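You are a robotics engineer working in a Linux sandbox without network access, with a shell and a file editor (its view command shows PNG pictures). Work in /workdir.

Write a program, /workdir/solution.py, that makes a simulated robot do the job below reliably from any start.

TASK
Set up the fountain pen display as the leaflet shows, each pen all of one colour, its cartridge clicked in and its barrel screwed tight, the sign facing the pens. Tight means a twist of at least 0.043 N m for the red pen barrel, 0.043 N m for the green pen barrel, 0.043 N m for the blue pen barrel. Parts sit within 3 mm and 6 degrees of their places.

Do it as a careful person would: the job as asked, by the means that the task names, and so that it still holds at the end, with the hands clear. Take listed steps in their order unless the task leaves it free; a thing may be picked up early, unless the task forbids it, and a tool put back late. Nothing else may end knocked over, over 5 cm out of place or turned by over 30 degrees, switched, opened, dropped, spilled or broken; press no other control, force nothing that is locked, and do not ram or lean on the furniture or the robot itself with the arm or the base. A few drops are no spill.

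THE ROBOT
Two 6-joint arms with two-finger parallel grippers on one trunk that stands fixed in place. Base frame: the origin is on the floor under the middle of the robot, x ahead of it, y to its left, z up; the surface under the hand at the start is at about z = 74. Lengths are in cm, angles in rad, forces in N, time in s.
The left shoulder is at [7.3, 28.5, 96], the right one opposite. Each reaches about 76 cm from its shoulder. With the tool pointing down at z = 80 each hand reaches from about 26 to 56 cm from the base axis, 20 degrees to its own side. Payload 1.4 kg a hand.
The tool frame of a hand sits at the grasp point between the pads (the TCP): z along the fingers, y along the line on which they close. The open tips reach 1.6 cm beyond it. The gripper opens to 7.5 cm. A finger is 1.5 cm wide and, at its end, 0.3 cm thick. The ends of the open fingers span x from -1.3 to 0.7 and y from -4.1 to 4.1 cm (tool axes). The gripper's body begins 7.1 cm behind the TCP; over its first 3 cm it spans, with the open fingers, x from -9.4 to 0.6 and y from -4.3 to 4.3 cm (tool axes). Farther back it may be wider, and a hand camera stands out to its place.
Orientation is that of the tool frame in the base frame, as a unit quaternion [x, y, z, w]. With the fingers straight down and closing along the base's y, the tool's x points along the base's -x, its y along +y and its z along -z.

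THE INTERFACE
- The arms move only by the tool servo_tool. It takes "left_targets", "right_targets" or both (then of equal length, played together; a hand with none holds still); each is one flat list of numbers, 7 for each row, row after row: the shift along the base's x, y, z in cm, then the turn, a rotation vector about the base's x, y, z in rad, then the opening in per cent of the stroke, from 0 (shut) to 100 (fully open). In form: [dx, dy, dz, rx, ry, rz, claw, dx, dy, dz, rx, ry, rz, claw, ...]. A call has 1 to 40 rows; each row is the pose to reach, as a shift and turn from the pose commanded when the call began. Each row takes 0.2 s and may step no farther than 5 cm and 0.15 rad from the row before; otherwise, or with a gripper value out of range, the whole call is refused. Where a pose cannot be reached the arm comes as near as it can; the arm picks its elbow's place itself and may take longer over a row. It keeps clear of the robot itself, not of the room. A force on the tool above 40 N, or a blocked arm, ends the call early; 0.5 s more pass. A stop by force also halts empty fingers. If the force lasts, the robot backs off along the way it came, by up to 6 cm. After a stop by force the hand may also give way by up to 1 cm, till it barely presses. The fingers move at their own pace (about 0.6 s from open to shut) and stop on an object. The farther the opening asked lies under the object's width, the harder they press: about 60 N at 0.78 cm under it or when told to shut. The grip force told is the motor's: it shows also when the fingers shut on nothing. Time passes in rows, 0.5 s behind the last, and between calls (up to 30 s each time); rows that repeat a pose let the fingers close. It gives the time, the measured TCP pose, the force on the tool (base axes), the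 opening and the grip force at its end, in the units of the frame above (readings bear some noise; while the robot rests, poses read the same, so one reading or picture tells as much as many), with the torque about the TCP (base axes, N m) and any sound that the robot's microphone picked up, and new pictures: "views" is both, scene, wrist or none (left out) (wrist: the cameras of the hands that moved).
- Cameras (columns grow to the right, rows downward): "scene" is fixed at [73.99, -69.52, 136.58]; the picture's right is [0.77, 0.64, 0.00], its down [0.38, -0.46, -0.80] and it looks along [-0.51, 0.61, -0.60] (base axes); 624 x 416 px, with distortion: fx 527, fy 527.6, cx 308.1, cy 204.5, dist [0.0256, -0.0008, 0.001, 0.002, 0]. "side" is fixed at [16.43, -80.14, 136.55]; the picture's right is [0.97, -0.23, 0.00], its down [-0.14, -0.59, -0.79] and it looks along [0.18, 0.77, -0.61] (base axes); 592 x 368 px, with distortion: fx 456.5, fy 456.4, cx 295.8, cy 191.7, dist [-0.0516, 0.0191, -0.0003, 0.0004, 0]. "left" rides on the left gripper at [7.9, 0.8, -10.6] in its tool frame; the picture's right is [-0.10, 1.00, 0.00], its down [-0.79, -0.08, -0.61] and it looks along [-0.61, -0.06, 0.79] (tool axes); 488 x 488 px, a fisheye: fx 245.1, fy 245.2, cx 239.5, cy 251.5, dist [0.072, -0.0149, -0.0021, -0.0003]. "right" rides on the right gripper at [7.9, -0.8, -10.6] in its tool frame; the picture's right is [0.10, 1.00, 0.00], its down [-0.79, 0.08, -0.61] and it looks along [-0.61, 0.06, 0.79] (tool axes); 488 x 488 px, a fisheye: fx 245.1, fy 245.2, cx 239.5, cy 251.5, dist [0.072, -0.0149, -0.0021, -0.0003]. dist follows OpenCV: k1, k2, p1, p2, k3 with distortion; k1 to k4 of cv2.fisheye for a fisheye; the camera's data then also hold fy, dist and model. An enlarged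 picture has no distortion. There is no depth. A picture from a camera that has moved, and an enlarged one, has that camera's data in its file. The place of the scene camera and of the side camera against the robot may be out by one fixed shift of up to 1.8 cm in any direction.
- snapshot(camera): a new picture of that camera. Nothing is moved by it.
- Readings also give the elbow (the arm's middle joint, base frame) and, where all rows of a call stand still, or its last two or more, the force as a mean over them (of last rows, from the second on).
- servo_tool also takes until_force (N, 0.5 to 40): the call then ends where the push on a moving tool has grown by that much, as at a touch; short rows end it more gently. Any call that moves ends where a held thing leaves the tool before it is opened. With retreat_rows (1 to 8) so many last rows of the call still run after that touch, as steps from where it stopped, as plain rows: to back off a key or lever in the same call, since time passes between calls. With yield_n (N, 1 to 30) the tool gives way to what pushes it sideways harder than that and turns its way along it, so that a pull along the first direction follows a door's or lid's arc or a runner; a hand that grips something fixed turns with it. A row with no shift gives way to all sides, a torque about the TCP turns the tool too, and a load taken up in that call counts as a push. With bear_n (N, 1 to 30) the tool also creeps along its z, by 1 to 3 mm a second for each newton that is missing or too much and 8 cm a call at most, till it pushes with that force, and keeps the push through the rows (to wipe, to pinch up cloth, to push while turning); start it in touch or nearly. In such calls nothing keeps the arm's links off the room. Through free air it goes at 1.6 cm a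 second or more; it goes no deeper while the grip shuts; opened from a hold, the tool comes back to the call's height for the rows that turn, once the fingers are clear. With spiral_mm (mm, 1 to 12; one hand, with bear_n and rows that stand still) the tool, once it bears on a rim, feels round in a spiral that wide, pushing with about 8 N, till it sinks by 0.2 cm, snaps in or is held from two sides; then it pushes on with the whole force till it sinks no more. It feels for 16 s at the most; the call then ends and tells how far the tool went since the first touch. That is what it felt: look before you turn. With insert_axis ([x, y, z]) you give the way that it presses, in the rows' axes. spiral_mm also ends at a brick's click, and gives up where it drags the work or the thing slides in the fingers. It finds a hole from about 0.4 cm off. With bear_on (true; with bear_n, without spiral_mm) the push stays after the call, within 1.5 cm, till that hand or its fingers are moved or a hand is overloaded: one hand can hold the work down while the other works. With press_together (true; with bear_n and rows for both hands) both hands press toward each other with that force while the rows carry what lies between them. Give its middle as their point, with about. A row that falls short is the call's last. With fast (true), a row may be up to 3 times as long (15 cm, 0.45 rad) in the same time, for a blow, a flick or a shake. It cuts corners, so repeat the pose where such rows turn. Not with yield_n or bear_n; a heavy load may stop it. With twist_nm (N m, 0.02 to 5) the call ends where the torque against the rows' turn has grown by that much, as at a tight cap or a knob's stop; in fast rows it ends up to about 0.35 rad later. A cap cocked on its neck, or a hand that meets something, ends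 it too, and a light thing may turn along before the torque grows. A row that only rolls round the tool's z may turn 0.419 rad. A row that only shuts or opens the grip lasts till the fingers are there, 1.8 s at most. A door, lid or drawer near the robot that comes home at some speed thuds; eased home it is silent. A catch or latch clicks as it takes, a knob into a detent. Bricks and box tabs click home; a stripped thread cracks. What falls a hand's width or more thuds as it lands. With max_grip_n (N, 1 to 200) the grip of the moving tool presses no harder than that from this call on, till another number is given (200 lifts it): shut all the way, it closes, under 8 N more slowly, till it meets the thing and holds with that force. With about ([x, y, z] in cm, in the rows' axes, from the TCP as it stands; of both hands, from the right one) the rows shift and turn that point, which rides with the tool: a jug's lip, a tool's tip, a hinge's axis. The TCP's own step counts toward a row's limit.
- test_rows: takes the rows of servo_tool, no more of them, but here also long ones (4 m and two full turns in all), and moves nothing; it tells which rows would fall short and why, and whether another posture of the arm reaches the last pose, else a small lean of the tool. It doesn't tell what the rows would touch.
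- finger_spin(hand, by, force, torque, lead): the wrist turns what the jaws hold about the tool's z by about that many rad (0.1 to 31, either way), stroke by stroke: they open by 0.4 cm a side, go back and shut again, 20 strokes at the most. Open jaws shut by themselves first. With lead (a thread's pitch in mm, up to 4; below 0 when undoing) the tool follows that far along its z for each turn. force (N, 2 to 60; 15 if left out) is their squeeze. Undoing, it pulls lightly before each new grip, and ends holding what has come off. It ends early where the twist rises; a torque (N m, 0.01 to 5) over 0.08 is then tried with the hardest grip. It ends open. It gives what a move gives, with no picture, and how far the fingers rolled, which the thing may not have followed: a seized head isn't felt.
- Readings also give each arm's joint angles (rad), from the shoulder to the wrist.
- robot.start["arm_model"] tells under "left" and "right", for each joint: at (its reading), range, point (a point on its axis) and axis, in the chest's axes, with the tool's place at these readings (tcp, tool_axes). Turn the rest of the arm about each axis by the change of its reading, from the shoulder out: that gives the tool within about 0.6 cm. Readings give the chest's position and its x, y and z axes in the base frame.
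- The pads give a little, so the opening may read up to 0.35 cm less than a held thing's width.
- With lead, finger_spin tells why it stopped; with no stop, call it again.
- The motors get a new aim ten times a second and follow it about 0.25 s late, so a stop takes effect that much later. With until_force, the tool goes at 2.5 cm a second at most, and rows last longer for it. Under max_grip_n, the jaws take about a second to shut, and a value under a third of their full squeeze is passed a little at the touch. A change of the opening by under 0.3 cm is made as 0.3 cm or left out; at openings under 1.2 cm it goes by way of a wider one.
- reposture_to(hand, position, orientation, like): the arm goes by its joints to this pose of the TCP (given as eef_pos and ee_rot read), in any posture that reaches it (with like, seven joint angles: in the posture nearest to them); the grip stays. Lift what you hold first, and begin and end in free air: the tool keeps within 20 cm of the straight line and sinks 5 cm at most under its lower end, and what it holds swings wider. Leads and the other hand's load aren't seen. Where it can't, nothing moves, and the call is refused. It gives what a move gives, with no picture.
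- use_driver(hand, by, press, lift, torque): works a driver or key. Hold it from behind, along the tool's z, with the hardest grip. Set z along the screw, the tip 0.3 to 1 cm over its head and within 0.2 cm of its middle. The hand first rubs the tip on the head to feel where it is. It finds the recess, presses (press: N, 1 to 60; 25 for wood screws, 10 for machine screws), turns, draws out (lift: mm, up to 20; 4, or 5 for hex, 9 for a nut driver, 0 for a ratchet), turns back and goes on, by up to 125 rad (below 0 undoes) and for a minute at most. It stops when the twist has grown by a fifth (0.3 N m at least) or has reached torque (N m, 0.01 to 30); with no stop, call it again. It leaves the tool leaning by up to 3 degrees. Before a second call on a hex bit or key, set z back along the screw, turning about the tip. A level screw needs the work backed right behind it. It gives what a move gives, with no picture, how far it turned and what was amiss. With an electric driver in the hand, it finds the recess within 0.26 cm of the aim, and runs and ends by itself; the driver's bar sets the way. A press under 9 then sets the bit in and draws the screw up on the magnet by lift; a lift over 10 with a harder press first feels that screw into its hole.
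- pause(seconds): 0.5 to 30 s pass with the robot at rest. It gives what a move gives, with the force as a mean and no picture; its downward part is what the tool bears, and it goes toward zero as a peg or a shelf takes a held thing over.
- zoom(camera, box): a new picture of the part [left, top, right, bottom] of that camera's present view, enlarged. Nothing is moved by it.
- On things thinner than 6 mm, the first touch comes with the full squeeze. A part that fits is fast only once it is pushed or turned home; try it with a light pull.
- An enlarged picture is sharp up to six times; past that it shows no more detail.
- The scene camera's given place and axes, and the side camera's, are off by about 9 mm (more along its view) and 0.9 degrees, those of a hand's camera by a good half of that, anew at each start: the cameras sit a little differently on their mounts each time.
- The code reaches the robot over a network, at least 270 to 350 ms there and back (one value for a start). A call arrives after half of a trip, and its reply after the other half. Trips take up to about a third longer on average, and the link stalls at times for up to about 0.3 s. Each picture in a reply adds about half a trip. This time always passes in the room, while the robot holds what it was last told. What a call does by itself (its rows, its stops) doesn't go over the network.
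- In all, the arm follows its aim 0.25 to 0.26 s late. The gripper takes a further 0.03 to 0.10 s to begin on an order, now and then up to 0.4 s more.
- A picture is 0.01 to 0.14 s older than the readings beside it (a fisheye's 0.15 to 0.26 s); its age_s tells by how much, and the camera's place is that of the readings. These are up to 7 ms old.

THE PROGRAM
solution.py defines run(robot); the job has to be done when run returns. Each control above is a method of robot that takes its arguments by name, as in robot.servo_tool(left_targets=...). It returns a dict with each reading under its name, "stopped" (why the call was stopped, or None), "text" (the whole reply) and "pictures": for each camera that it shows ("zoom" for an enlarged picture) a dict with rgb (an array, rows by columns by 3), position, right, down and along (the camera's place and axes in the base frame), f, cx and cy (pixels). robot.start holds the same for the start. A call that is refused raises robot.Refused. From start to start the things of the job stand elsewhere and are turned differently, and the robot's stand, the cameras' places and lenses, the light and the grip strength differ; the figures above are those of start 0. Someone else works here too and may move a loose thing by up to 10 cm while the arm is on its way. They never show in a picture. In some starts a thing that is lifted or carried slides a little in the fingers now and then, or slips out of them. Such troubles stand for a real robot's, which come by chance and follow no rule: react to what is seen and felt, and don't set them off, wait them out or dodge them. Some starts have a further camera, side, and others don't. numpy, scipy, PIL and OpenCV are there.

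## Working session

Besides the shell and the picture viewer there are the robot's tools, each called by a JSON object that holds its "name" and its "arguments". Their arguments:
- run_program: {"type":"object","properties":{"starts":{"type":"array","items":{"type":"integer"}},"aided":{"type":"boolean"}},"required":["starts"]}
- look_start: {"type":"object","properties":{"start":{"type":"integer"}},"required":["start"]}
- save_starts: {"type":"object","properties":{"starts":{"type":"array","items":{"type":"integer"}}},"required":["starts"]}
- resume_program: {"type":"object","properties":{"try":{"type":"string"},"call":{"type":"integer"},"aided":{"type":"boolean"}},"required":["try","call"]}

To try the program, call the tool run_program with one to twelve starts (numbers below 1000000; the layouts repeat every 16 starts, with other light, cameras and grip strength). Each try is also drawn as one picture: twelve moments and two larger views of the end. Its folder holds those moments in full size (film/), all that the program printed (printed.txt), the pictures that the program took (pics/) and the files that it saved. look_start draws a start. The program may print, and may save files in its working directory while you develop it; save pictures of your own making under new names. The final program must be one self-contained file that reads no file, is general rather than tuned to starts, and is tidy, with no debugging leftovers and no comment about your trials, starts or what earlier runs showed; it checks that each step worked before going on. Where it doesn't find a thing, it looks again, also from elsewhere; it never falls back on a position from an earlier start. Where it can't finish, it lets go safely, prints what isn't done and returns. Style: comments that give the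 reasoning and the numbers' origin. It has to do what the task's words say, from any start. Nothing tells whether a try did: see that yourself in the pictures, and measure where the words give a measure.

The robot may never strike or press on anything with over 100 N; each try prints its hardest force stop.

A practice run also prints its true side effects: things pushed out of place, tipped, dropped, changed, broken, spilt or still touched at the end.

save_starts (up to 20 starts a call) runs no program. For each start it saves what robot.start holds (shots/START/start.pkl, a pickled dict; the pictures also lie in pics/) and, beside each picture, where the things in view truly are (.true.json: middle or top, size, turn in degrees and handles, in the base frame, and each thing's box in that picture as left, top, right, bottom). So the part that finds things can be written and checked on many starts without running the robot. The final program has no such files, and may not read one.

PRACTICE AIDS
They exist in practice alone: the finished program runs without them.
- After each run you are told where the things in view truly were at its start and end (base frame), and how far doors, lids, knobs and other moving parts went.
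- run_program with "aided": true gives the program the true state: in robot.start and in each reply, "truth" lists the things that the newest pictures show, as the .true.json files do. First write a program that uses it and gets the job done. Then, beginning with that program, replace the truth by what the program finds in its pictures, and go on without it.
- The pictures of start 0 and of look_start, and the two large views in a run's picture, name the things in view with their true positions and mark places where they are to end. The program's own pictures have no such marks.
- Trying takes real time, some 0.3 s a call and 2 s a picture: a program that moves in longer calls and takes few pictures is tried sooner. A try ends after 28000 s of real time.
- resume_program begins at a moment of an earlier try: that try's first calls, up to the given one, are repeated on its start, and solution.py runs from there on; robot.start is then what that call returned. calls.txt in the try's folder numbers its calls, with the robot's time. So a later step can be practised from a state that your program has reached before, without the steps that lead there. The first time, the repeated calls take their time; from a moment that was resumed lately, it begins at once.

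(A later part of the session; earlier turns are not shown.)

```bash
cd /workdir && cat src/80_skills.py
```

```text
# ----------------------------------------------------------------------------------------------
# Picking parts up, passing them from hand to hand, and setting them in place.
# ----------------------------------------------------------------------------------------------


class Hands(Lookout):
    def close_in(self, arm, goal, back, look, within):
        """Bring the tool to goal(), which shifts as look() improves the belief."""
        for _ in range(4):
            arm.come_down(goal(), back)
            look()
            miss = goal()[:3, 3] - arm.pose()[:3, 3]
            along = miss @ unit(back)
            if norm(miss - along * unit(back)) < within and abs(along) < 0.3:
                return

    def insist_on(self, arm, part, wide=False):
        """Look at a part with the hand's camera, first with the block that it stands in if `wide`.
        It must not be missing."""
        block = [part.parent] if wide and isinstance(part.parent, Thing) else []
        if self.look(arm, block + [part], margin=7.0 if block else 2.0)[-1] is False and not self.seen_anyhow(part):
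            raise Trouble(f"the {part.name} is not where it was")

    def shut_on(self, arm, part, grip):
        """Grip a part, and take it to lie between the pads."""
        arm.grip(0, 15 if grip.makeshift else part.squeeze)
        if not -0.4 < arm.gap - grip.width < (1.0 if grip.makeshift else 0.3):
            raise Trouble(f"the {arm.name} hand shut to {arm.gap:.2f} cm on the {part.name}")
        T = inv(arm.pose()) @ part.pose()
        T = about(PAD, pose(swing(T[:3, :3] @ part.face(T[1, :3], grip.width), EY))) @ T
        T[1, 3] = 0
        arm.held, roll = part, 0.1 if part.lies() else 0.02
        self.world.put(part, arm, T, np.zeros((6, 6)))
        self.world.belief.loosen(part.node, part.play(0.12) + variances(0, 0, 0, 0, 0, roll))

    def let_go(self, arm, spare=1.4):
        arm.held = None
        arm.grip(arm.gap + spare)

    def reach_for(self, arm, part, grip, opening):
        """Bring the open fingers down round a part. Returns how far up they are free of it again."""
        def goal(height):
            return shift(z=height) @ self.planner.open_pose(part, grip, opening)

        self.park(self.world.other(arm))
        self.planner.tried.append((arm, goal(0)))
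        arm.opening = opening
        over = part.corners()[:, 2].max() + 0.4 + lowest_tip(goal(0), opening, -EZ)
        self.travel(arm, arm.solve(goal(over + 3.5))[0])
        self.insist_on(arm, part, wide=True)
        self.close_in(arm, lambda: goal(over), 1.6 * EZ, lambda: self.insist_on(arm, part), (opening - grip.span) / 6)
        if part.lies():
            # The table sets the depth: the fingertips rest on it with about a newton.
            arm.move(shift(z=-0.4) @ part.grip_frame() @ grip.entry, 0.4, free=False)
        else:
            arm.move(goal(0), 0.5)
        return over

    def pick(self, arm, part, grip, opening):
        """Pick a part up from where it rests."""
        over = self.reach_for(arm, part, grip, opening)
        self.shut_on(arm, part, grip)
        arm.move(shift(z=over + 2.5) @ arm.pose(), 0.5)
        self.check_hold(arm)

    def rise(self, arm, part):
        """Take the open fingers up off a part."""
        arm.move(shift(z=part.corners()[:, 2].max() + 1.5 + lowest_tip(arm.pose(), arm.gap, -EZ)) @ arm.pose(), 0.5)

    def check_hold(self, arm):
        """See how a part lies in the hand, as it may have slid."""
        part = arm.held
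        if arm.gap < 0.15:
            raise Trouble(f"the {part.name} has slipped out of the hand")
        self.world.belief.loosen(part.node, part.play(0.05))
        self.insist_on(arm, part)

    def hand_over(self, giver, part):
        """Pass a part to the other hand. False if the hands find no way to meet."""
        taker, planner = self.world.other(giver), self.planner
        meetings = planner.meetings(part.node.value, giver.gap, part, planner.placings(taker, part))
        self.park(taker)
        for angles, grip in itertools.islice(planner.handovers(giver, part.node.value, giver.gap, meetings), 0, 200, 25):
            def goal(back):
                return part.pose() @ grip.T @ shift(z=-back)

            self.travel(giver, angles)
            self.check_hold(giver)
            taker.opening = grip.width + 1.4
            over = 0.4 + lowest_tip(grip.T, 0, -EZ) + part.boxes[-1][2][2]
            close, room = taker.solve(np.array([goal(back) for back in np.linspace(over + 4, -0.5, 4)]))
            if room.min() > 0:
                way = self.way(taker, close[0])
                if taker.can_follow(np.vstack([way, close])):
                    break
        else:
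            return False
        taker.follow(way)
        self.check_hold(giver)
        self.insist_on(taker, part)
        self.close_in(taker, lambda: goal(over), -1.6 * goal(0)[:3, 2], lambda: self.insist_on(taker, part), 0.15)
        self.close_in(taker, lambda: goal(0), -(over + 0.6) * goal(0)[:3, 2], lambda: self.insist_on(taker, part), 0.12)
        self.shut_on(taker, part, grip)
        self.let_go(giver, 1.0)
        giver.move(giver.pose() @ shift(z=-5), 0.5)
        self.check_hold(taker)
        return True

    def lay_down(self, arm):
        """Put what a hand holds on a free part of the table."""
        part = arm.held
        self.park(self.world.other(arm))
        self.travel(arm, arm.solve(shift(z=4) @ self.planner.free_place(arm, part))[0])
        self.check_hold(arm)
        arm.move(shift(z=TABLE - 0.3 - part.corners()[:, 2].min()) @ arm.pose(), 0.4, free=False)
        self.let_go(arm)
        self.world.attach(part, None)
        self.rise(arm, part)
        if not (part.rest and self.sees(part)):
            self.find([part])

    def fetch(self, part):
        """Get a part into a hand that can set it in place. Returns that arm."""
        for _ in range(3):
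            makeshift = False
            if part.parent not in self.world.arms:
                plan = self.planner.fetching(part) if part.known else None
                if plan is None:
                    raise OutOfReach(f"no hand can get at the {part.name}")
                self.pick(*plan)
                makeshift = plan[2].makeshift
            arm = part.parent
            if not makeshift and (part.held_by_end() and self.planner.best_seat(arm, part) is not None
                                  or self.hand_over(arm, part)):
                return part.parent
            if isinstance(part, Sign):  # lying flat, it could not be picked up again
                break
            self.lay_down(arm)
        raise Trouble(f"no hand gets a good hold of the {part.name}")

    def sight(self, arm, part, wide):
        """See a held part and its seat together."""
        world = self.world
        things = [world.stand] + [thing for thing in self.planner.bases(part)[1:] if thing is not world.stand] + [part]
        points = np.vstack([part.corners(), apply(part.place(), part.entry * EZ)])
        seen = self.look(arm, things, points, 6.0 if wide else 2.0)
        if seen[0] is False:
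            raise Trouble("the stand is not where it was")
        if seen[-1] is False and not self.seen_anyhow(part):
            raise Trouble(f"the {part.name} is not where it was")
        if wide:
            for eye in world.fixed:
                self.look(eye, things, points, 4.0)

    def set_in(self, arm, part):
        """Lower a held part into its seat, as far as it goes lightly."""
        self.park(self.world.other(arm))
        if not part.turn_for(self.planner.best_seat(arm, part)):
            raise Trouble(f"the {arm.name} hand cannot set the {part.name} in place")
        self.planner.tried.append((arm, part.tool_over(0)))
        self.travel(arm, arm.solve(part.tool_over(part.clear + 2.5))[0])
        self.check_hold(arm)
        self.sight(arm, part, True)
        if isinstance(part, Rod):
            self.land(arm, part)
            self.settle(arm, part)
        else:
            self.slide_in(arm, part)

    def land(self, arm, rod):
        """Bring a rod down on the rim of its close fit, or with luck into that."""
        self.close_in(arm, lambda: rod.tool_over(rod.clear + 0.5), 1.5 * EZ, lambda: self.sight(arm, rod, True), 0.12)
        if isinstance(rod, Barrel):
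            # With the cartridge inside it there is no room to swerve.
            arm.move(rod.tool_over(rod.clear - 0.9), 0.3, free=False)
            if rod.offset()[2] > rod.clear - 0.4:
                raise Trouble(f"the {rod.name} rests on the cartridge")
            arm.move(rod.tool_over(rod.entry - 0.2), 0.3, free=False)
            return
        if rod.clear > rod.entry:
            self.close_in(arm, lambda: rod.tool_over(rod.entry + 0.4), 1.3 * EZ, lambda: self.sight(arm, rod, False), 0.08)
        # Held up by the rim, a tilted hand slides off sideways, so it is aimed only just under it.
        arm.come_down(rod.tool_over(rod.entry - 0.2), 1.4 * EZ, free=False)

    def sunk(self, arm, rod):
        """Press lightly, and see whether a rod has gone in past the rim."""
        arm.press([1, 2, 3, 3], rod.pose()[:3, 3])
        self.world.belief.loosen(rod.node, rod.play(0.04))
        self.sight(arm, rod, True)
        height = rod.offset()[2]
        log('height %.2f' % (height - rod.entry), rod.offset())
        if abs(height - rod.entry) < 0.25:
            self.world.touch(rod, rod.entry - 0.03)
        return height < rod.entry - 0.35

    def settle(self, arm, rod):
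        """A rod's chamfer catches from about a millimetre off, which is as well as the arm can aim.
        So it is stirred round on the rim, under two newtons, till it drops in."""
        aim, part = np.zeros(2), np.linspace(0, 1, 31)[1:]
        for attempt in range(7):
            if self.sunk(arm, rod):
                return
            off = rod.offset()
            if norm(off[:2]) > 0.7 or off[2] > rod.entry + 0.5:
                break
            if isinstance(rod, Nib) and attempt % 2 and self.wriggle(arm, rod):
                continue
            # Where the last aim has left it shows how far the hand falls beside its aim.
            aim = np.clip(aim - 0.6 * off[:2], -0.4, 0.4)
            angle, radius = 6 * math.pi * part + math.atan2(off[1], off[0]), 0.28 * np.minimum(4 * part, 4 * (1 - part) / 3)
            arm.push_along(np.array([shift(*aim + r * np.array([math.cos(a), math.sin(a)])) @ rod.tool_over(off[2])
                                     for a, r in zip(angle, radius)]), -2 * EZ, rod.pose()[:3, 3])
        raise Trouble(f"the {rod.name} does not go into its place")

    def wriggle(self, arm, nib):
        """A hexagon has five degrees of play. On the rim it is turned to and fro till it drops, in
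        steps so short that it is not wrenched once it has. Tells whether it seems to have."""
        start, point, last = arm.pose(), nib.pose()[:3, 3], 0
        arm.grip(0, 25)
        for angle in (7, 14, 21, 7, -7, -14, -21, -7):
            poses = about(point, spin(2, np.linspace(last, angle, 5)[1:] * DEG)) @ start
            if np.isfinite(self.planner.rate(arm, poses, arm.gap, 0.1, self.planner.bases(nib))).all():
                arm.push_along(poses, -2.5 * EZ, point)
                last = angle
                if nib.offset()[2] < nib.entry - 0.3:
                    return True
        return False

    def slide_in(self, arm, part):
        """A square part has half a millimetre of play and no chamfer. So it leans, dips one corner
        well inside the hole, slides that against the two walls, and is stood up along them."""
        def goal(way, height, inset, leans):
            corner = np.r_[way * part.boxes[0][2][:2], 0]
            lean = spin(2, way[0] * way[1] * leans[2]) @ spin(0, -way[1] * leans[0]) @ spin(1, way[0] * leans[1])
            return part.place() @ shift(*-way * inset, height) @ about(corner, lean) @ inv(part.node.value)

        def cost(way):
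            T = goal(way, part.entry - 0.5, part.inset, part.leans)
            return self.planner.rate(arm, T[None], arm.gap, 2, self.planner.bases(part), self.planner.load(arm))[0]

        ways = sorted(map(np.array, itertools.product((-1, 1), repeat=2)), key=cost)
        for way in ([way for way in ways if cost(way) <= cost(ways[0]) + 1.5] * 4)[:4]:
            def hover():
                return goal(way, part.entry + 0.5, part.inset, part.leans)

            self.close_in(arm, hover, 1.5 * EZ, lambda: self.sight(arm, part, True), 0.12)
            arm.come_down(goal(way, part.entry - 0.25, part.inset, part.leans), 1.4 * EZ, free=False)
            # Each stage: rows, depth, what is left of the inset (x, y) and of the leans, force (x, y, down).
            stages = np.array([(0, 0.25, 1, 1, 1, 1, 1, 0, 0, 0), (3, 0.3, 1, 1, 1, 1, 1, 0, 0, 1.5),
                               (7, 0.5, 1, 0, 1, 1, 0, 0, 2.5, 1.5), (6, 0.6, 0, 0, 0.6, 1, 0, 3, 2, 1.5),
                               (7, part.entry, 0, 0, 0.2, 0, 0, 2, 1, 3), (5, part.entry, 0, 0, 0, 0, 0, 0, 0, 4)])
            rows, place = np.cumsum(stages[:, 0]), part.place()
            steps = np.column_stack([np.interp(np.arange(1, rows[-1] + 1), rows, column) for column in stages.T[1:]])
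            arm.push_along(np.array([goal(way, part.entry - s[0], s[1:3] * part.inset, s[3:6] * part.leans) for s in steps]),
                           steps[:, 6:] * np.r_[way, -1] @ place[:3, :3].T, place[:3, 3])
            arm.press([3, 1, 0], place[:3, 3])
            self.world.belief.loosen(part.node, part.play(0.15))
            self.sight(arm, part, True)
            heights = apply(inv(part.place()) @ part.pose(), rectangle(0, 0, 0, *part.boxes[0][2][:2]))[:, 2]
            log('corners', heights)
            if heights.max() < 0.6:
                return
            arm.move(shift(z=part.entry + 1) @ arm.pose(), 0.4)
            self.check_hold(arm)
        raise Trouble(f"the {part.name} does not go into its place")

    def push_home(self, arm, part):
        """Press a part down in its seat: a cartridge ever harder till it snaps in (at 5 to 25 N).
        Tells whether it is home."""
        point, home, force = part.pose()[:3, 3], not isinstance(part, Cartridge), 5
        around = self.planner.obstacles(self.planner.bases(part))
        arm.press([3, 4, force, force] if home else [3, force], point)
        home = home or arm.heard()
        # The wrist bends under the push, which must not bring the hand down on anything.
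        while not home and force < 30 and self.planner.clearance(arm, arm.angles()[None], arm.gap, around)[0] > 0.2:
            force += 2.5
            arm.press([force - 1, force], point)
            home = arm.heard()
        arm.press(np.r_[np.arange(force, 0, -3.0), 0, 0], point)
        return home

    def screw(self, barrel):
        """Screw a barrel tight in strokes about its axis, as few places let a hand stand upright.
        Returns the arm that did it."""
        nib = barrel.base

        def axis():
            return barrel.seats()[0] @ shift(z=-barrel.THREAD / 2)

        def sweep(a, b, step):
            part = np.linspace(0, 1, 4 + int(abs(b - a) / (step * DEG)))[1:]
            return axis() @ spin(2, a + (b - a) * (0.5 * part + 0.25 * (1 - np.cos(math.pi * part)))) @ grip.T

        def heading():
            return last + wrap(yaw_of(inv(axis()) @ arm.pose() @ inv(grip.T)) - last - 2) + 2

        arc = self.planner.arc(barrel, axis())
        if arc is None:
            raise Trouble(f"no hand can turn the {barrel.name}")
        arm, grip, first, last = arc
        self.world.put(barrel, nib, inv(nib.pose()) @ axis(), barrel.play(0.1))
        self.reach_for(arm, barrel, Grip(spin(2, first) @ grip.T, grip.width, 0), grip.width + 1.4)
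        # The stop lies at nearly twice the 0.043 N m asked for, and must come in two strokes running.
        # Under 20 N the pads slip at about 0.14 N m, well before the nib is wrenched round in its socket.
        stops, turns = 0, 0.0
        while stops < 2:
            if turns > 6:
                raise Trouble(f"the {barrel.name} does not get tight")
            if arm.opening == 0:
                arm.grip(grip.width + 1.4)
                arm.follow(arm.solve(sweep(heading(), first, 6))[0])
            arm.grip(0, 20 if turns < 3.7 else 28)
            if abs(arm.gap - grip.width) > 0.3:
                raise Trouble(f"the {barrel.name} is not between the fingers")
            arm.push_along(sweep(first, last, 5), -2 * EZ, axis()[:3, 3], twist_nm=0.08)
            stops = stops + 1 if arm.reply["stopped"] else 0
            turns += (first - heading()) / (2 * math.pi)
            log('TW %.2f' % turns, stops)
        # The nib unit has been turned to the end of its five degrees of play, and is eased off that.
        arm.follow(arm.solve(sweep(heading(), heading() + 5 * DEG, 2))[0], free=False)
        self.let_go(arm)
        self.rise(arm, barrel)
        return arm
```

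```bash
cd /workdir && cat src/85_job.py && cat src/50_arm.py
```

```text
# ----------------------------------------------------------------------------------------------
# The job, in the leaflet's order: nib units, cartridges, barrels, then the sign and the ink.
# ----------------------------------------------------------------------------------------------


class Job(Hands):
    def __init__(self, robot):
        super().__init__(robot)
        self.done = []

    def stages(self):
        """The far pens come first, so that no hand has to reach over a finished one."""
        world = self.world
        colours = sorted(COLOURS, key=lambda colour: -min(
            norm(world.nibs[colour].seats()[0][:3, 3] - arm.chain.base[:3, 3]) for arm in world.arms))
        return [[parts[colour] for colour in colours]
                for parts in (world.nibs, world.cartridges, world.barrels)] + [[world.sign], [world.bottle]]

    def inspect(self, arm, part, height=0.0):
        """See that a part sits in its place, `height` over its seat.

        One camera cannot tell a shift along its line of sight. But in the mouth of its seat a part
        has next to no room sideways, which leaves only its height to be judged.
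        """
        world, seat = self.world, part.seat @ shift(z=height) @ spin(2, 2 * math.pi * part.turned / part.fold)
        world.put(part, part.base, seat, carried(shift(z=-part.close_fit), variances(0.04, 0.04, 0.4, 0.025, 0.025, 0.03)))
        self.sight(arm, part, True)
        off, lean = part.offset(), lean_of(inv(part.place()) @ part.pose())
        log('OFF', part.name, 'aside %.2f height %.2f lean %.1f' % (norm(off[:2]), off[2], lean / DEG))
        if norm(off[:2]) > 0.3 or off[2] > height + 0.2 or lean > 5.5 * DEG:
            raise Trouble(f"the {part.name} does not sit right")
        world.put(part, part.base, seat, variances(0.02, 0.02, 0.02, 0.01, 0.01, 0.03))

    def press_in(self, arm, part):
        home = self.push_home(arm, part)
        self.world.attach(part, part.base)
        self.let_go(arm)
        self.rise(arm, part)
        self.inspect(arm, part)
        if not home:
            raise Trouble(f"the {part.name} does not click in")

    def install(self, part):
        """Take a part on from wherever it has got to."""
        if not part.known:
            raise OutOfReach(f"cannot find the {part.name}")
        if not (isinstance(part, Rod) and part.parent is part.base and norm(part.offset()) < part.entry + 0.5):
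            arm = self.fetch(part)
            self.set_in(arm, part)
            self.press_in(arm, part)
        elif not (isinstance(part, Barrel) and part.offset()[2] < 0.3):
            # It is not lifted again, as it may already hold on to what it stands in.
            plan = self.planner.fetching(part)
            if plan is None:
                raise OutOfReach(f"no hand can get at the {part.name}")
            arm, _, grip, _ = plan
            self.reach_for(*plan)
            self.shut_on(arm, part, grip)
            self.settle(arm, part)
            self.press_in(arm, part)
        if isinstance(part, Barrel):
            self.inspect(self.screw(part), part, -part.THREAD)

    def back_off(self, arm):
        """Get a hand out of whatever it was at, opening it first if it holds nothing."""
        arm.read(self.world.robot.pause(seconds=0.5))
        if arm.held is not None and (arm.gap < 0.15 or arm.held.parent is not arm):
            if arm.held.parent is arm:
                self.world.attach(arm.held, None)
            arm.held = None
        if arm.held is None and arm.opening == 0:
            arm.grip(arm.gap + 1.2)
        here = arm.pose()
        ways = [shift(z=5) @ here, here @ shift(z=-5), shift(z=2.5) @ here @ shift(z=-2.5)]
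        for goal in ways if here[2, 3] < TABLE + 18 and self.world.other(arm).held is None else ways[1:2]:
            if arm.solve(goal)[1] > 0:
                return arm.move(goal, 0.5)

    def free_hands(self, keep=None):
        """Draw both hands back, and put down what they hold except `keep`."""
        for arm in sorted(self.world.arms, key=lambda arm: arm.held is not None):
            if not self.parked(arm):
                self.back_off(arm)
        for arm in self.world.arms:
            if arm.held not in (None, keep):
                self.lay_down(arm)

    def recover(self, part, attempt):
        """After a trouble: free the hands, and find out anew where the stand and the part are."""
        world = self.world
        # A fresh grip may help, but a cartridge that is put down may roll, and the sign would fall flat.
        regrip = attempt == {Nib: 2, Barrel: 3, Bottle: 3, Cartridge: 4}.get(type(part))
        self.free_hands(None if regrip else part)
        self.follow_stand()
        if attempt == 3:
            for arm in world.arms:
                arm.unsettle(0.5)
                self.calibrate(arm)
        if part.parent not in world.arms and not (part.known and self.sees(part)):
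            self.find([part])

    def try_to(self, step, *arguments):
        """Do a step. Returns the trouble that it ran into, if any."""
        try:
            step(*arguments)
        except (Trouble, self.world.robot.Refused) as trouble:
            log('TROUBLE', trouble)
            print(f"Trouble: {trouble}.")
            return trouble
        return None

    def persist(self, part):
        """Install a part, unless it is done or what must go in before it is not."""
        if part in self.done or not set(self.planner.bases(part)[1:]) <= {self.world.stand, *self.done}:
            return
        for attempt in range(6):
            trouble = attempt and self.try_to(self.recover, part, attempt) or self.try_to(self.install, part)
            if trouble is None:
                self.done.append(part)
            if trouble is None or attempt and isinstance(trouble, OutOfReach):
                break
        self.planner.tried.clear()
        if trouble is not None:
            self.try_to(self.free_hands)

    def review(self):
        """See once more that nothing has been knocked out of its place since, and mend it if so."""
        world = self.world
        self.follow_stand()
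        for part in (*world.barrels.values(), world.sign, world.bottle):
            if part in self.done and not (self.seen_anyhow(part) or self.sees(part)):
                self.done.remove(part)
                self.find([part])
                self.persist(part)

    def work(self):
        world = self.world
        if all(self.try_to(self.survey) for _ in range(3)):
            return
        for stage in self.stages():
            # A part may get free, or in reach, once the others of its stage are out of the way.
            for part in stage * 2:
                self.persist(part)
            for part in stage:
                # Only the sign itself can be left to bar the way to a nib unit.
                if isinstance(part, Nib) and part not in self.done and norm(part.middle() - world.sign.middle()) < 16:
                    self.persist(world.sign)
                    self.persist(part)
        self.try_to(self.review)


def run(robot):
    job = Job(robot)
    job.work()
    for arm in job.world.arms:
        if arm.held is not None:
            job.try_to(job.lay_down, arm)
        job.try_to(job.park, arm)
    left = [thing.name for thing in job.world.things if isinstance(thing, Part) and thing not in job.done]
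    print("Not done: " + ", ".join(left) + "." if left else "The display is set up.")


# ----------------------------------------------------------------------------------------------
# An arm: moving it exactly in spite of soft joints, and knowing where its hand truly is.
# ----------------------------------------------------------------------------------------------


class Trouble(Exception):
    """A step did not go as planned; the job looks again and tries anew."""


class OutOfReach(Trouble):
    """Trying anew is of no use till something else has been moved."""


class Arm:
    # Measured on the joints: stiffness (N m / rad), the lag by sliding friction, and the play
    # between motor and link (rad).
    STIFFNESS = np.array([80, 80, 80, 10, 10, 10.0])
    FRICTION = np.array([4, 8, 5, 5, 6, 5]) * 1e-3
    PLAY = np.array([3, 0.5, 2.5, 2.5, 2, 0.5]) * 1e-3
    # What the readings miss beyond a fixed offset drifts with the posture, by about this much.
    DRIFT = np.array([2, 3, 3, 4, 3, 3]) * 1e-3
    # Measured with the cameras: the joints read up to 8 degrees off. The readings make up for most
    # of that as if the arm's foot stood up to 2 cm aside, but by no more than 0.13 rad in any joint.
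    ERRORS = (variances(*np.array([2, 2, 2, 3.5, 2.5, 4]) * DEG), variances(1.1, 0.7, 0.6, 0.01, 0.016, 0.012),
              0.15 ** 2 + variances(*[0.05] * 6))

    def __init__(self, robot, side, belief):
        self.robot, self.name, self.belief = robot, side, belief
        self.chain = Chain(robot.start, side)
        self.lens = View(robot.start["pictures"][side])
        self.q = (np.array(robot.start["arm_model"][side]["at"])[Chain.JOINTS] - self.chain.zero) * self.chain.sign
        self.told_mount = inv(self.chain.fk(self.q)) @ self.lens.told
        self.offset, self.foot, self.cap = (belief.add(np.zeros(6), spread) for spread in self.ERRORS)
        self.drift = belief.add(np.zeros(6), variances(*self.DRIFT))
        self.mount = belief.add(self.told_mount, variances(0.4, 0.4, 0.4, 0.007, 0.007, 0.007))
        self.aim, self.sag, self.heading, self.slack = self.q.copy(), np.zeros(6), np.zeros(6), np.zeros(6)
        self.gap = self.opening = STROKE
        self.held, self.reply, self.target = None, robot.start, self.q

    # Where it is.

    def error(self, q):
        """How far the links stand off the readings q."""
        fixed = self.offset.value
        back = self.chain.carry(q + fixed, self.foot.value - np.r_[np.zeros(5), fixed[0]])
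        excess = np.abs(back / (0.13 * np.exp(self.cap.value))).max(axis=-1, keepdims=True)
        return fixed + self.drift.value + back / np.maximum(excess, 1)

    def unsettle(self, share):
        """Doubt what has been learnt about the joints again, by a share of the first doubt."""
        for node, spread in zip((self.offset, self.foot, self.cap), self.ERRORS):
            self.belief.loosen(node, share ** 2 * spread)

    def readings(self, angles, rounds=8):
        """What the motors read when the links stand at these angles."""
        q = angles - self.offset.value
        for _ in range(rounds):
            q = angles - self.error(q)
        return q

    def angles(self):
        return self.q + self.slack + self.error(self.q)

    def pose(self):
        return self.chain.fk(self.angles())

    def camera(self):
        return self.pose() @ self.mount.value

    def nodes(self):
        return [self.offset, self.foot, self.cap, self.drift]

    def camera_nodes(self):
        return self.nodes() + [self.mount]

    def solve(self, T):
        """The links' true angles for tool poses, and the room left to their and the motors' limits."""
        angles = self.chain.ik(T)
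        return angles, np.minimum(self.chain.room(angles) + 0.03, self.chain.room(self.readings(angles, 2)))

    def balls(self, angles, gap, load=None):
        """The centres and radii of the balls that fill the hand with its load, then the limbs."""
        frames = self.chain.frames(angles)
        groups = [(frames[6], hand_balls(gap) if load is None else np.vstack([load, hand_balls(gap)]))]
        groups += [(frames[k], np.array(LIMBS[k])) for k in (3, 2, 1)]
        return (np.concatenate([apply(T, b[:, :3]) for T, b in groups], axis=-2),
                np.concatenate([b[:, 3] for _, b in groups]))

    def hulls(self):
        centres, radii = self.balls(self.angles(), self.gap)
        cube = box_corners((-0.8,) * 3, (0.8,) * 3)
        count = 5 + sum(map(len, LIMBS.values()))
        return ([apply(self.pose(), corners) for corners in hand_hulls(self.gap)],
                [c + r * cube for c, r in zip(centres[-count:], radii[-count:])])

    def read(self, reply):
        """The joint readings are noisy but the tool's place is not, so that place corrects them."""
        q = (np.array(reply[self.name + "_joint angles"])[Chain.JOINTS] - self.chain.zero) * self.chain.sign
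        place = self.chain.fk(q)[:3, 3]
        J = self.chain.jacobian(q, place)[:3]
        self.q = q + J.T @ np.linalg.solve(J @ J.T + 25 * np.eye(3), reply[self.name + "_eef_pos"] - place)
        self.gap, self.reply = reply[self.name + "_finger_gap"], reply

    def note_picture(self, view):
        self.q = self.chain.ik(view.told @ inv(self.told_mount))

    # Moving it.

    def rows(self, aims):
        start, rows, turn = self.chain.fk(self.aim), [], np.zeros(3)
        for T in self.chain.fk(aims):
            # Past half a turn the rotation vector has to go on growing, not flip over.
            short = rotvec(T[:3, :3] @ start[:3, :3].T)
            turn = short if norm(short - turn) < 3 else short - 2 * math.pi * unit(short)
            rows += [*(T[:3, 3] - start[:3, 3]), *turn, 100 * self.opening / STROKE]
        return {self.name + "_targets": [float(v) for v in rows]}

    def send(self, aims, **options):
        """Play the motors' aims, one a row. Any stop but an asked-for one on twist is a trouble."""
        for first in range(0, len(aims), 40):
            chunk, before = np.array(aims[first:first + 40]), self.q
            self.read(self.robot.servo_tool(**self.rows(chunk), **options))
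            self.aim = chunk[-1]
            self.age(np.abs(self.q - before).max())
            if self.reply["stopped"] or "short by" in self.reply["text"]:
                # The robot now counts its rows from where the tool stands.
                self.aim, self.sag = self.q, np.zeros(6)
                if "twist_nm" in options and "torque" in (self.reply["stopped"] or ""):
                    return
                raise Trouble(f"the {self.name} arm did not get there: {self.reply['stopped'] or 'no room'}")

    def age(self, moved):
        keep = math.exp(-moved / 0.8 - (0.02 if moved > 0.003 else 0.001))
        self.drift.value = self.drift.value * keep
        self.belief.loosen(self.drift, variances(*self.DRIFT) * (1 - keep ** 2), keep)
        self.belief.loosen(self.cap, variances(*[0.03] * 6) * (1 - keep ** 2))
        if self.held is not None:
            self.belief.loosen(self.held.node, variances(0.005, 0.002, 0.005, 0.0005, 0.001, 0.0005))

    def follow(self, path, push=0.0, free=True, **options):
        """Take the links along a path of true angles, one point a row.

        Each motor is aimed ahead by its friction and play. `push` is a further aim (for each row
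        or for all) that makes the hand press. Only a free move tells how the arm sags.
        """
        last, aims = self.angles(), []
        push = np.broadcast_to(push, (len(path), 6))
        for angles, extra in zip(path, push):
            step = angles - last
            self.heading = np.where(np.abs(step) > 4e-4, np.sign(step), self.heading)
            self.slack = np.where(np.abs(step) > 4e-4, -self.heading * self.PLAY, self.slack)
            aims.append(self.readings(angles - self.slack) + self.heading * self.FRICTION + self.sag + extra)
            last = angles
        travelled = np.abs(np.diff(np.vstack([self.angles(), path]), axis=0)).sum(axis=0)
        self.target = last
        self.send(self.spaced(aims), **options)
        if free:
            self.sag += np.where(travelled > 0.012, 0.7 * np.clip(last - self.angles(), -0.03, 0.03), 0)

    def spaced(self, aims):
        """Put in rows wherever a step would pass the servo's limit of 5 cm and 0.15 rad."""
        out = [self.aim]
        for aim in aims:
            step, last = np.abs(gap_between(self.chain.fk(out[-1]), self.chain.fk(aim))), out[-1]
            n = 1 + int(max(norm(step[:3]) / 4.2, norm(step[3:]) / 0.125))
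            out += [last + (aim - last) * k / n for k in range(1, n + 1)]
        return out[1:]

    def sweep(self, a, b):
        """A path by the joints that starts and ends gently, so that the servo cuts no corner."""
        length = np.linalg.norm(np.diff(self.chain.fk(np.linspace(a, b, 8))[:, :3, 3], axis=0), axis=1).sum()
        n = 2 + int(max(length / 2.8, np.abs(b - a).max() / 0.1))
        part = np.arange(1, n + 1) / n
        return a + np.outer(0.5 * part + 0.25 * (1 - np.cos(math.pi * part)), b - a)

    def line(self, goal, start=None, step=0.6):
        """A straight path of the tool, `step` cm a row."""
        start = self.pose() if start is None else start
        way = gap_between(start, goal)
        n = 1 + int(max(norm(way[:3]), 12 * norm(way[3:])) / step)
        path, room = self.solve(np.array([nudge(start, way * k / n) for k in range(1, n + 1)]))
        if room.min() < -0.05:
            raise Trouble(f"the {self.name} arm cannot reach along its way")
        return path

    def move(self, goal, step=0.6, free=True):
        self.follow(self.line(goal, step=step), free=free)

    def come_down(self, goal, back, free=True):
        """Arrive at a pose from `back` (a shift) before it, with every joint sliding as it stops.

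        A joint that has stuck jumps by some millimetres at the hand when it breaks loose, but
        one that slides stops within half a millimetre of where it did before. So a joint that
        would hardly move on the way in is first drawn back a little.
        """
        start = shift(*back) @ goal
        path = self.line(goal, start, 0.4)
        first = self.solve(start)[0]
        way = path[-1] - first
        swerve = np.where(way < -0.003, 1, -1) * np.maximum(0.014 - np.abs(way), 0)
        fade = np.clip(1 - np.arange(1, len(path) + 1) / max(1, len(path) - 1), 0, 1)
        lead = self.line(start, step=0.9)
        lead[-1] += swerve
        self.follow(np.vstack([lead, lead[-1:], path + np.outer(fade, swerve)]), free=free)

    def bend_for(self, force, point, angles=None):
        """The further aim with which the springy joints press with a force at a point."""
        J = self.chain.jacobian(self.angles() if angles is None else angles, point)
        return J[:3].T @ force / 100 / self.STIFFNESS

    def press(self, forces, point):
        """Stay where the hand is and push down at a point, with one force for each row."""
        self.follow(np.tile(self.angles(), (len(forces), 1)), np.outer(forces, self.bend_for(-EZ, point)), False)

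    def push_along(self, poses, forces, point, **options):
        """Go through tool poses, one a row, pressing at a point with a force for each."""
        path, room = self.solve(poses)
        if room.min() < -0.05:
            raise Trouble(f"the {self.name} arm cannot reach along its way")
        forces = np.broadcast_to(forces, (len(path), 3))
        self.follow(path, [self.bend_for(force, point, angles) for force, angles in zip(forces, path)], False, **options)

    def heard(self):
        return "heard:" in self.reply["text"] and any(word in self.reply["text"] for word in ("snap", "click"))

    def grip(self, opening, force=200):
        self.opening = float(np.clip(opening, 0, STROKE))
        self.send([self.aim] * (2 if opening > 0 else 4), max_grip_n=force)

    def can_follow(self, path):
        """Whether the robot's own guard lets the arm along a path."""
        aims = self.readings(path[::-1][::1 + len(path) // 40][::-1]) + self.sag
        return "fall short" not in self.robot.test_rows(**self.rows(aims))["text"]
```

```bash
cd /workdir && cat src/75_look.py && cat dev/hooks.py dev/m1.py
```

```text
# ----------------------------------------------------------------------------------------------
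# Getting about and finding things.
# ----------------------------------------------------------------------------------------------


class Lookout:
    def __init__(self, robot):
        self.world = World(robot)
        self.planner, self.colours_known = Planner(self.world), False

    def way(self, arm, angles):
        stops = self.planner.route(arm, angles)
        return np.vstack([arm.sweep(a, b) for a, b in zip(stops, stops[1:])])

    def travel(self, arm, angles):
        arm.follow(self.way(arm, angles))

    @staticmethod
    def parking(arm):
        """Out to its own side, where it hides little and is out of the other arm's way."""
        side = np.sign(arm.chain.base[1, 3])
        return arm.solve(placed(aimed(0.9 * side, 0), (23, 50 * side, 99)))[0]

    def parked(self, arm):
        return np.abs(self.parking(arm) - arm.angles()).max() < 0.15

    def park(self, arm):
        if not self.parked(arm):
            self.travel(arm, self.parking(arm))

    def nearest_arms(self, point):
        return sorted(self.world.arms, key=lambda arm: norm(arm.chain.base[:3, 3] - point))

    def go_and_see(self, arm, point, **options):
        """Point the hand's camera at a place. False if the arm cannot."""
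        self.park(self.world.other(arm))
        angles = self.planner.viewpoint(arm, point, **options)
        if angles is not None:
            self.travel(arm, angles)
        return angles is not None

    def look(self, eye, things, points=None, margin=1.0):
        """Take an enlarged picture and learn from it. Tells for each thing whether it was seen."""
        world = self.world
        view = world.picture(eye, things[-1].corners() if points is None else points, margin)
        if eye in world.arms:
            world.see_fingers(eye, view)
        for block in (world.stand, world.nib_holder, world.barrel_holder):
            if block.known and block not in things:
                world.observe(eye, view, block, 0.8, widen=False)
        return [world.observe(eye, view, thing) for thing in things]

    def seen_anyhow(self, part):
        """Whether a hand still feels a part, or a fixed camera sees it."""
        return (part.parent in self.world.arms and part.parent.gap > 0.15
                or any(self.look(eye, [part], margin=3.0)[0] for eye in self.world.fixed))

    def sees(self, part):
        """Whether a part is where it is believed to be."""
        for arm in self.nearest_arms(part.middle()):
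            if self.go_and_see(arm, part.middle(), ignore=[part], distance=18):
                if isinstance(part.parent, Thing):
                    self.recognise(arm, self.world.picture(arm), part.parent.block())
                seen = self.look(arm, [part], margin=4)[0]
                if seen is not None:
                    return seen
        return self.seen_anyhow(part)

    def spot(self, eye, view, thing):
        """Search a whole picture for a thing, and make sure of it in an enlarged one."""
        for x, y, yaw, _ in self.world.candidates(eye, view, thing, 2):
            T = thing.resting(x, y, yaw)
            corners = np.vstack([apply(T @ local, box_corners(low, high)) for local, low, high in thing.boxes])
            if self.world.locate(eye, self.world.picture(eye, corners, 3.0), thing):
                return True
        return False

    def find(self, things):
        """Find things anywhere on the table: from the fixed cameras, then with the hands'.
        What is not found is left unknown."""
        world, missing = self.world, list(things)
        last = [thing.middle() for thing in things if thing.known]
        for thing in things:
            thing.known = False

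        def search(eye):
            view = world.picture(eye)
            for thing in list(missing):
                if self.spot(eye, view, thing):
                    missing.remove(thing)
                    self.furnish(thing)
            return not missing

        for arm in world.arms:
            self.park(arm)
        if any(search(eye) for eye in world.fixed):
            return
        # What they cannot see lies behind something, so the hands look down from all over.
        places = [(x, y, TABLE) for x in (58, 36) for y in (24, 42, 6, -12, -30, -45)]
        places.sort(key=lambda place: min([norm(place - point) for point in last], default=0))
        for place in map(np.array, places):
            arm = self.nearest_arms(place)[0]
            if self.go_and_see(arm, place, distance=24, lowest=90, steep=True) and search(arm):
                return

    def furnish(self, holder):
        """What stands in a holder is known as soon as the holder is."""
        world = self.world
        if holder is world.nib_holder and not world.sign.known:
            world.put(world.sign, holder, holder.SIGN, variances(0.05, 0.05, 0.03, 0.03, 0.005, 0.005))
        if holder is world.barrel_holder and not world.barrels["red"].known:
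            self.set_out(world.barrels, COLOURS)
            self.set_out(world.cartridges, COLOURS)

    def set_out(self, parts, order):
        holder = self.world.barrel_holder
        for colour, x in zip(order, holder.PLACES):
            part = parts[colour]
            self.world.put(part, holder, shift(x, *part.in_holder), variances(0.03, 0.03, 0.02, 0.012, 0.012, 0.1))

    def read_colours(self, eye):
        """Which way round the barrel holder stands, and which colour where in it. False if the
        picture leaves a doubt."""
        world, holder = self.world, self.world.barrel_holder
        view = world.picture(eye, np.vstack([holder.corners(), holder.middle() + 9 * EZ]))
        if not world.observe(eye, view, holder):
            return False
        for _ in range(2):
            clear = all([self.vote(eye, view, parts) for parts in (world.barrels, world.cartridges)])
            fits = [world.fit(eye, view, rod, False) for rod in (*world.barrels.values(), *world.cartridges.values())]
            if clear and sum(fit.agree > 0.6 for fit in fits) >= 4:
                return True
            world.turn_round(holder)
        return False

    def vote(self, eye, view, parts):
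        """Set a row of rods out by the shades at their places. Tells whether those are clear."""
        world, holder, rod, votes = self.world, self.world.barrel_holder, parts["red"], []
        for x in holder.PLACES:
            points = np.add((x, *rod.in_holder), np.outer(np.linspace(0.35, 0.7, 8) * rod.length, EZ))
            shades = view.shades(view.pixels(apply(inv(eye.camera()) @ holder.pose(), points)), world.table_colour[eye])
            votes.append({colour: int(np.sum(shades == SHADES.index(colour))) for colour in COLOURS})
        tally = sorted((sum(vote[colour] for vote, colour in zip(votes, order)), order)
                       for order in itertools.permutations(COLOURS))
        self.set_out(parts, tally[-1][1])
        return tally[-1][0] >= tally[-2][0] + 5

    def recognise(self, eye, view, block):
        """Learn from a known block how a camera stands, however far out that is."""
        world = self.world
        if world.observe(eye, view, block, 0.85, widen=False):
            return True
        fit = world.search(eye, view, block, 0.8)
        if fit is None:
            return False
        if world.surprise(eye, block, fit) > 6 and eye in world.arms:
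            if block is world.stand and self.follow_stand():
                return self.recognise(eye, view, block)
            eye.unsettle(0.7)
        if world.surprise(eye, block, fit) > 6:
            return False
        world.learn(eye, block, fit)
        return True

    def follow_stand(self):
        """The stand is loose. If a fixed camera misses it, it is found anew; tells whether it had moved."""
        world, before = self.world, self.world.stand.pose()
        for eye in world.fixed:
            if world.observe(eye, world.picture(eye, world.stand.corners(), 3), world.stand, 0.7):
                break
            if self.spot(eye, world.picture(eye), world.stand):
                break
        return norm(gap_between(before, world.stand.pose()) * (1, 1, 1, 0, 0, 10)) > 1

    def calibrate(self, arm):
        """The joints read some degrees wrong. Views of the blocks from four sides tell by how much."""
        world, sides = self.world, []
        holders = sorted((world.nib_holder, world.barrel_holder), key=lambda h: norm(h.middle() - arm.chain.base[:3, 3]))
        for turn in range(8):
            target = holders[0] if turn in (1, 2, 5) else world.stand
            if not self.go_and_see(arm, target.middle(), ignore=[target], distance=26 + 2 * turn % 6, unlike=sides,
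                                   lowest=93, bent=len(sides) < 3):
                continue
            view = world.picture(arm)
            world.see_fingers(arm, view)
            if self.recognise(arm, view, target):
                for block in (world.stand, *holders):
                    if block is not target:
                        world.observe(arm, view, block, 0.85, widen=False)
                self.look(arm, [target])
                if target is world.barrel_holder and not self.colours_known:
                    self.colours_known = self.read_colours(arm)
                sides.append(unit(target.middle() - arm.camera()[:3, 3]))
            if len(sides) == 4:
                return
        if not sides:
            raise Trouble(f"the {arm.name} hand's camera does not find the stand")

    def survey(self):
        world = self.world
        for arm in world.arms:
            world.see_fingers(arm, arm.lens)
        # Till all is found, the hands keep above the tallest part and short of the leaflet.
        self.planner.unexplored = [(HERE, (60, -70, TABLE), (90, 70, 101)), (HERE, (14, -70, TABLE), (90, 70, 85))]
        blocks = [world.stand, world.barrel_holder, world.nib_holder]
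        self.find(blocks + [world.leaflet])
        for block in blocks:
            if not block.known:
                raise Trouble(f"cannot find the {block.name}")
        if world.leaflet.known:
            del self.planner.unexplored[0]
        for eye in world.fixed:
            self.recognise(eye, world.picture(eye, world.stand.corners(), 5), world.stand)
        self.colours_known = any(self.read_colours(eye) for eye in world.fixed)
        for arm in world.arms:
            self.calibrate(arm)
        for arm in self.nearest_arms(world.barrel_holder.middle()) * 2:
            if not self.colours_known and self.go_and_see(arm, world.barrel_holder.middle(), ignore=world.things):
                self.colours_known = self.read_colours(arm)
        if not self.colours_known:
            raise Trouble("cannot tell the colours in the barrel holder")
        self.find([world.bottle, *world.nibs.values()])
        self.planner.unexplored.pop()


# ======================= development hooks (not in the final program) =======================
import os, pickle, sys, time, traceback
np.set_printoptions(precision=2, suppress=True, linewidth=200)
exec(open('/workdir/dev/draw.py').read())
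class DEV: calls=0; t=0.0; depth=0; n=0; job=None; f=None; view=None; items=[]; notes=[]; pics=0; robot=None
def log(*a):
    if DEV.f is None: DEV.f=open('log.txt','w'); os.makedirs('ov',exist_ok=True)
    print('%4d %4.0f'%(DEV.calls,DEV.t),' '*DEV.depth,*a,file=DEV.f,flush=True)
def nm(x):
    if hasattr(x,'name'): return x.name
    if isinstance(x,Grip):
        return 'grip(tilt %.0f w %.2f span %.2f c %.1f)'%(math.degrees(math.atan2(-x.T[2,0],-x.T[2,2])),x.width,x.span,x.cost)
    if isinstance(x,(list,tuple)): return '['+','.join(nm(y) for y in x)+']'
    if isinstance(x,float): return '%.2f'%x
    if isinstance(x,np.ndarray): return str(x) if x.size<8 else 'arr'
    return '' if callable(x) else str(x)
class Spy:
    def __init__(s,r): s.__dict__['r']=r
    def __getattr__(s,k):
        f=getattr(s.r,k)
        if k in('start','Refused'): return f
        def call(**kw):
            DEV.calls+=1; r=f(**kw); DEV.t=r.get('time_s',DEV.t)
            if k in('zoom','snapshot'): DEV.pics+=1
            odd=[l for l in r['text'].split('\n') if any(w in l.lower() for w in('sound','click','thud','crack','short','heard','left the'))]
            if k=='test_rows' and odd: log('TEST',r['text'][:600])
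            elif r.get('stopped') or odd: log('!!',k,r.get('stopped'),' / '.join(odd)[:300])
            return r
        return call
    def __reduce__(s): return (int,())
def traced(cls,*names):
    for n in names:
        def mk(f,n):
            def g(self,*a,**k):
                log('>',n,*[nm(x) for x in a]); DEV.depth+=1
                try: return f(self,*a,**k)
                finally: DEV.depth-=1
            return g
        if hasattr(cls,n): setattr(cls,n,mk(getattr(cls,n),n))
def flush_view():
    if DEV.view is not None:
        v,name=DEV.view
        cv2.imwrite('ov/%s.jpg'%name,draw(v,DEV.items,1.0,0.6,name+'\n'+'\n'.join(DEV.notes))[...,::-1])
    DEV.view,DEV.items,DEV.notes=None,[],[]
_pic=World.picture
def picture(self,eye,*a,**k):
    flush_view(); v=_pic(self,eye,*a,**k); v.tag='%04d_%s'%(DEV.calls,eye.name); DEV.view=(v,v.tag); return v
World.picture=picture
def note(view,th,fit,col,what):
    if DEV.view and DEV.view[0] is view and fit.seen:
        DEV.items.append((th.outline,fit.T,col)); DEV.notes.append('%s %s %.2f/%d'%(what,th.name,fit.agree,fit.seen))
_fit,_learn,_search,_obs=World.fit,World.learn,World.search,World.observe
def fit(self,eye,view,th,*a,**k):
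    f=_fit(self,eye,view,th,*a,**k); f.view=view; DEV.last=f; return f
def search(self,eye,view,th,least):
    f=_search(self,eye,view,th,least)
    if f is None: log('  search',eye.name,th.name,'none')
    else: f.view=view
    return f
def learn(self,eye,th,f):
    if len(f.rows)==1: log('  %s roll %.1f'%(eye.name,f.rest[0]*0.02/DEG)); return _learn(self,eye,th,f)
    rd,nd=lambda: inv(eye.camera())@th.pose(),eye.camera_nodes()+th.nodes()
    su=self.belief.surprise(rd,nd,f); T0=rd(); _learn(self,eye,th,f); T1=rd(); d=gap_between(T0,T1)
    view=getattr(f,'view',DEV.last.view if hasattr(DEV,'last') else None); f.view=view
    note(f.view,th,Fit(T1,agree=f.agree,seen=f.seen),(0,255,255),'')
    log('  %s sees %s %.2f/%d su %.1f d %s r %s'%(eye.name,th.name,f.agree,f.seen,su,10*(T1-T0)[:3,3].round(2),(d[3:]/DEG).round(1)))
    with open('fits.pkl','ab') as o: pickle.dump((getattr(f.view,'tag',None),th.name,T1,f.agree,eye.camera(),th.parent and th.parent.name),o)
def observe(self,eye,view,th,*a,**k):
    r=_obs(self,eye,view,th,*a,**k)
    if r is False: note(view,th,DEV.last,(255,0,0),'NO'); log('  %s MISSES %s %.2f/%d'%(eye.name,th.name,DEV.last.agree,DEV.last.seen))
    return r
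World.fit,World.learn,World.search,World.observe=fit,learn,search,observe
_cf=Arm.can_follow
def can_follow(self,path):
    r=_cf(self,path)
    if not r: log('PATH',self.chain.low,self.chain.high,*[self.readings(q)+self.sag for q in path[::4]])
    return r
Arm.can_follow=can_follow
_follow,_grip=Arm.follow,Arm.grip
def follow(self,path,*a,**k):
    _follow(self,path,*a,**k); T=self.pose()
    log('  %s %d rows at %s miss mm %s q %s'%(self.name,len(path),T[:3,3].round(1),(10*(T-self.chain.fk(path[-1]))[:3,3]).round(1),np.round(1e3*(self.angles()-path[-1])).astype(int)))
def grip(self,*a,**k):
    _grip(self,*a,**k); log('  %s grip %s -> gap %.2f force %.1f'%(self.name,a,self.gap,self.reply[self.name+'_grasp_force']))
Arm.follow,Arm.grip=follow,grip
for cls in (Lookout,Hands,globals().get('Job')):
    if cls: traced(cls,*[n for n,f in vars(cls).items() if callable(f) and n[0]!='_' and n not in
        ('look','nearest_arms','park','travel','furnish','set_out','insist_on','spot','way','stages','parked','try_to','work','vote','seen_anyhow','check_hold','sight') and not isinstance(f,staticmethod)])
def report(job):
    w=job.world
    for th in w.known():
        T=th.pose(); log('  =',th.name,apply(T,(0,0,getattr(th,'length',0)/2)).round(2),'yaw %.1f'%(yaw_of(T)/DEG if not(isinstance(th,Rod) and th.lies()) else math.atan2(-T[1,2],-T[0,2])/DEG-90),'lean %.1f'%(lean_of(T)/DEG),th.parent and th.parent.name)
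    for a in w.arms: log('  =',a.name,'offsets',a.offset.value/DEG,'sd',np.sqrt(np.diag(w.belief.P)[a.offset.at])/DEG,'foot',a.foot.value*(1,1,1,1e3,1e3,1e3),'cap %.3f'%(0.13*np.exp(a.cap.value[2])),'sd %.2f'%w.belief.P[a.cap.at,a.cap.at][2,2]**.5)
def save(job,name):
    for e in job.world.arms+job.world.fixed: e.lens._blurred={}
    for a in job.world.arms: a.reply={k:v for k,v in a.reply.items() if k!='pictures'}
    pickle.dump((job,DEV.calls),open('cp_%s.pkl'%name,'wb')); log('CHECKPOINT',name,DEV.calls)
def load(path,robot):
    job,DEV.calls=pickle.load(open(path,'rb')); job.world.robot=robot
    for a in job.world.arms: a.robot=robot
    return job
class _M: pass
_m=_M(); _m.__dict__=globals(); sys.modules['sol']=_m
for _c in list(globals().values()):
    if isinstance(_c,type) and _c.__module__==Thing.__module__ and _c is not Thing: _c.__module__='sol'
Thing.__module__='sol'
_run=run
def run(robot):
    t0=time.process_time()
    try: main(Spy(robot))
    except Exception as e:
        log(traceback.format_exc()); print('EXC',repr(e)[:200])
    flush_view()
    if DEV.job: report(DEV.job)
    print('calls',DEV.calls,'pics',DEV.pics,'t %.0f'%DEV.t,'cpu %.0f'%(time.process_time()-t0))
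_init,_sur,_per=Job.__init__,Job.survey,Job.persist
def __init__(self,robot): _init(self,robot); DEV.job=self
def survey(self): _sur(self); report(self); save(self,'0')
def persist(self,part):
    if part in self.done: return
    _per(self,part); save(self,str(len(self.done)))
    if DEV.calls>LIMIT: raise Exception('too many calls')
Job.__init__,Job.survey,Job.persist=__init__,survey,persist
LIMIT=1700
def main(robot): _run(robot)
```

```bash
cd /workdir && ls runs | tail -12; cat dev/L; grep -n "TROUBLE\|> pick\|> hand_over\|> lay_down\|CHECKPOINT" runs/028_start22/log.txt | cut -c1-170
```

```text
027_start20
027_start21
027_start24
027_start25
027_start26
027_start48
028_start18
028_start22
028_start23
028_start27
028_start29
028_start30
#!/bin/bash
# dev/L [run] [from-pattern]: the log of a run, short
d=$(ls -d /workdir/runs/${1:-}* | tail -1); echo $d
if [ -n "$2" ]; then sed -n "/$2/,\$p" $d/log.txt; else cat $d/log.txt; fi | grep -v '  = \|^  File\|^    .*[~^]\{3\}\|^    try: return' | sed 's/  */ /g;s/\[ /[/g;s/ \]/]/g;s/\. / /g;s/\.\]/]/g' | cut -c1-170
123:  59  113  CHECKPOINT 0 59
127:  59  113     > pick left blue nib unit grip(tilt -90 w 1.26 span 1.26 c 0.5) 2.16
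153:  71  141   TROUBLE the left hand shut to 0.00 cm on the blue nib unit
168:  77  150     > pick left blue nib unit grip(tilt -78 w 0.70 span 0.70 c 2.1) 1.60
194:  91  174     > lay_down left
207: 102  192     > pick left blue nib unit grip(tilt -90 w 1.26 span 1.26 c 0.0) 2.76
222: 110  211     > hand_over left blue nib unit
367: 171  309  CHECKPOINT 1 171
371: 171  309     > pick left green nib unit grip(tilt 102 w 1.26 span 1.26 c 0.1) 2.76
389: 181  333     > hand_over left green nib unit
503: 239  424  CHECKPOINT 2 239
507: 239  424     > pick left red nib unit grip(tilt -90 w 1.26 span 1.26 c 0.0) 2.76
524: 250  455     > hand_over left red nib unit
631: 294  529  CHECKPOINT 3 294
```

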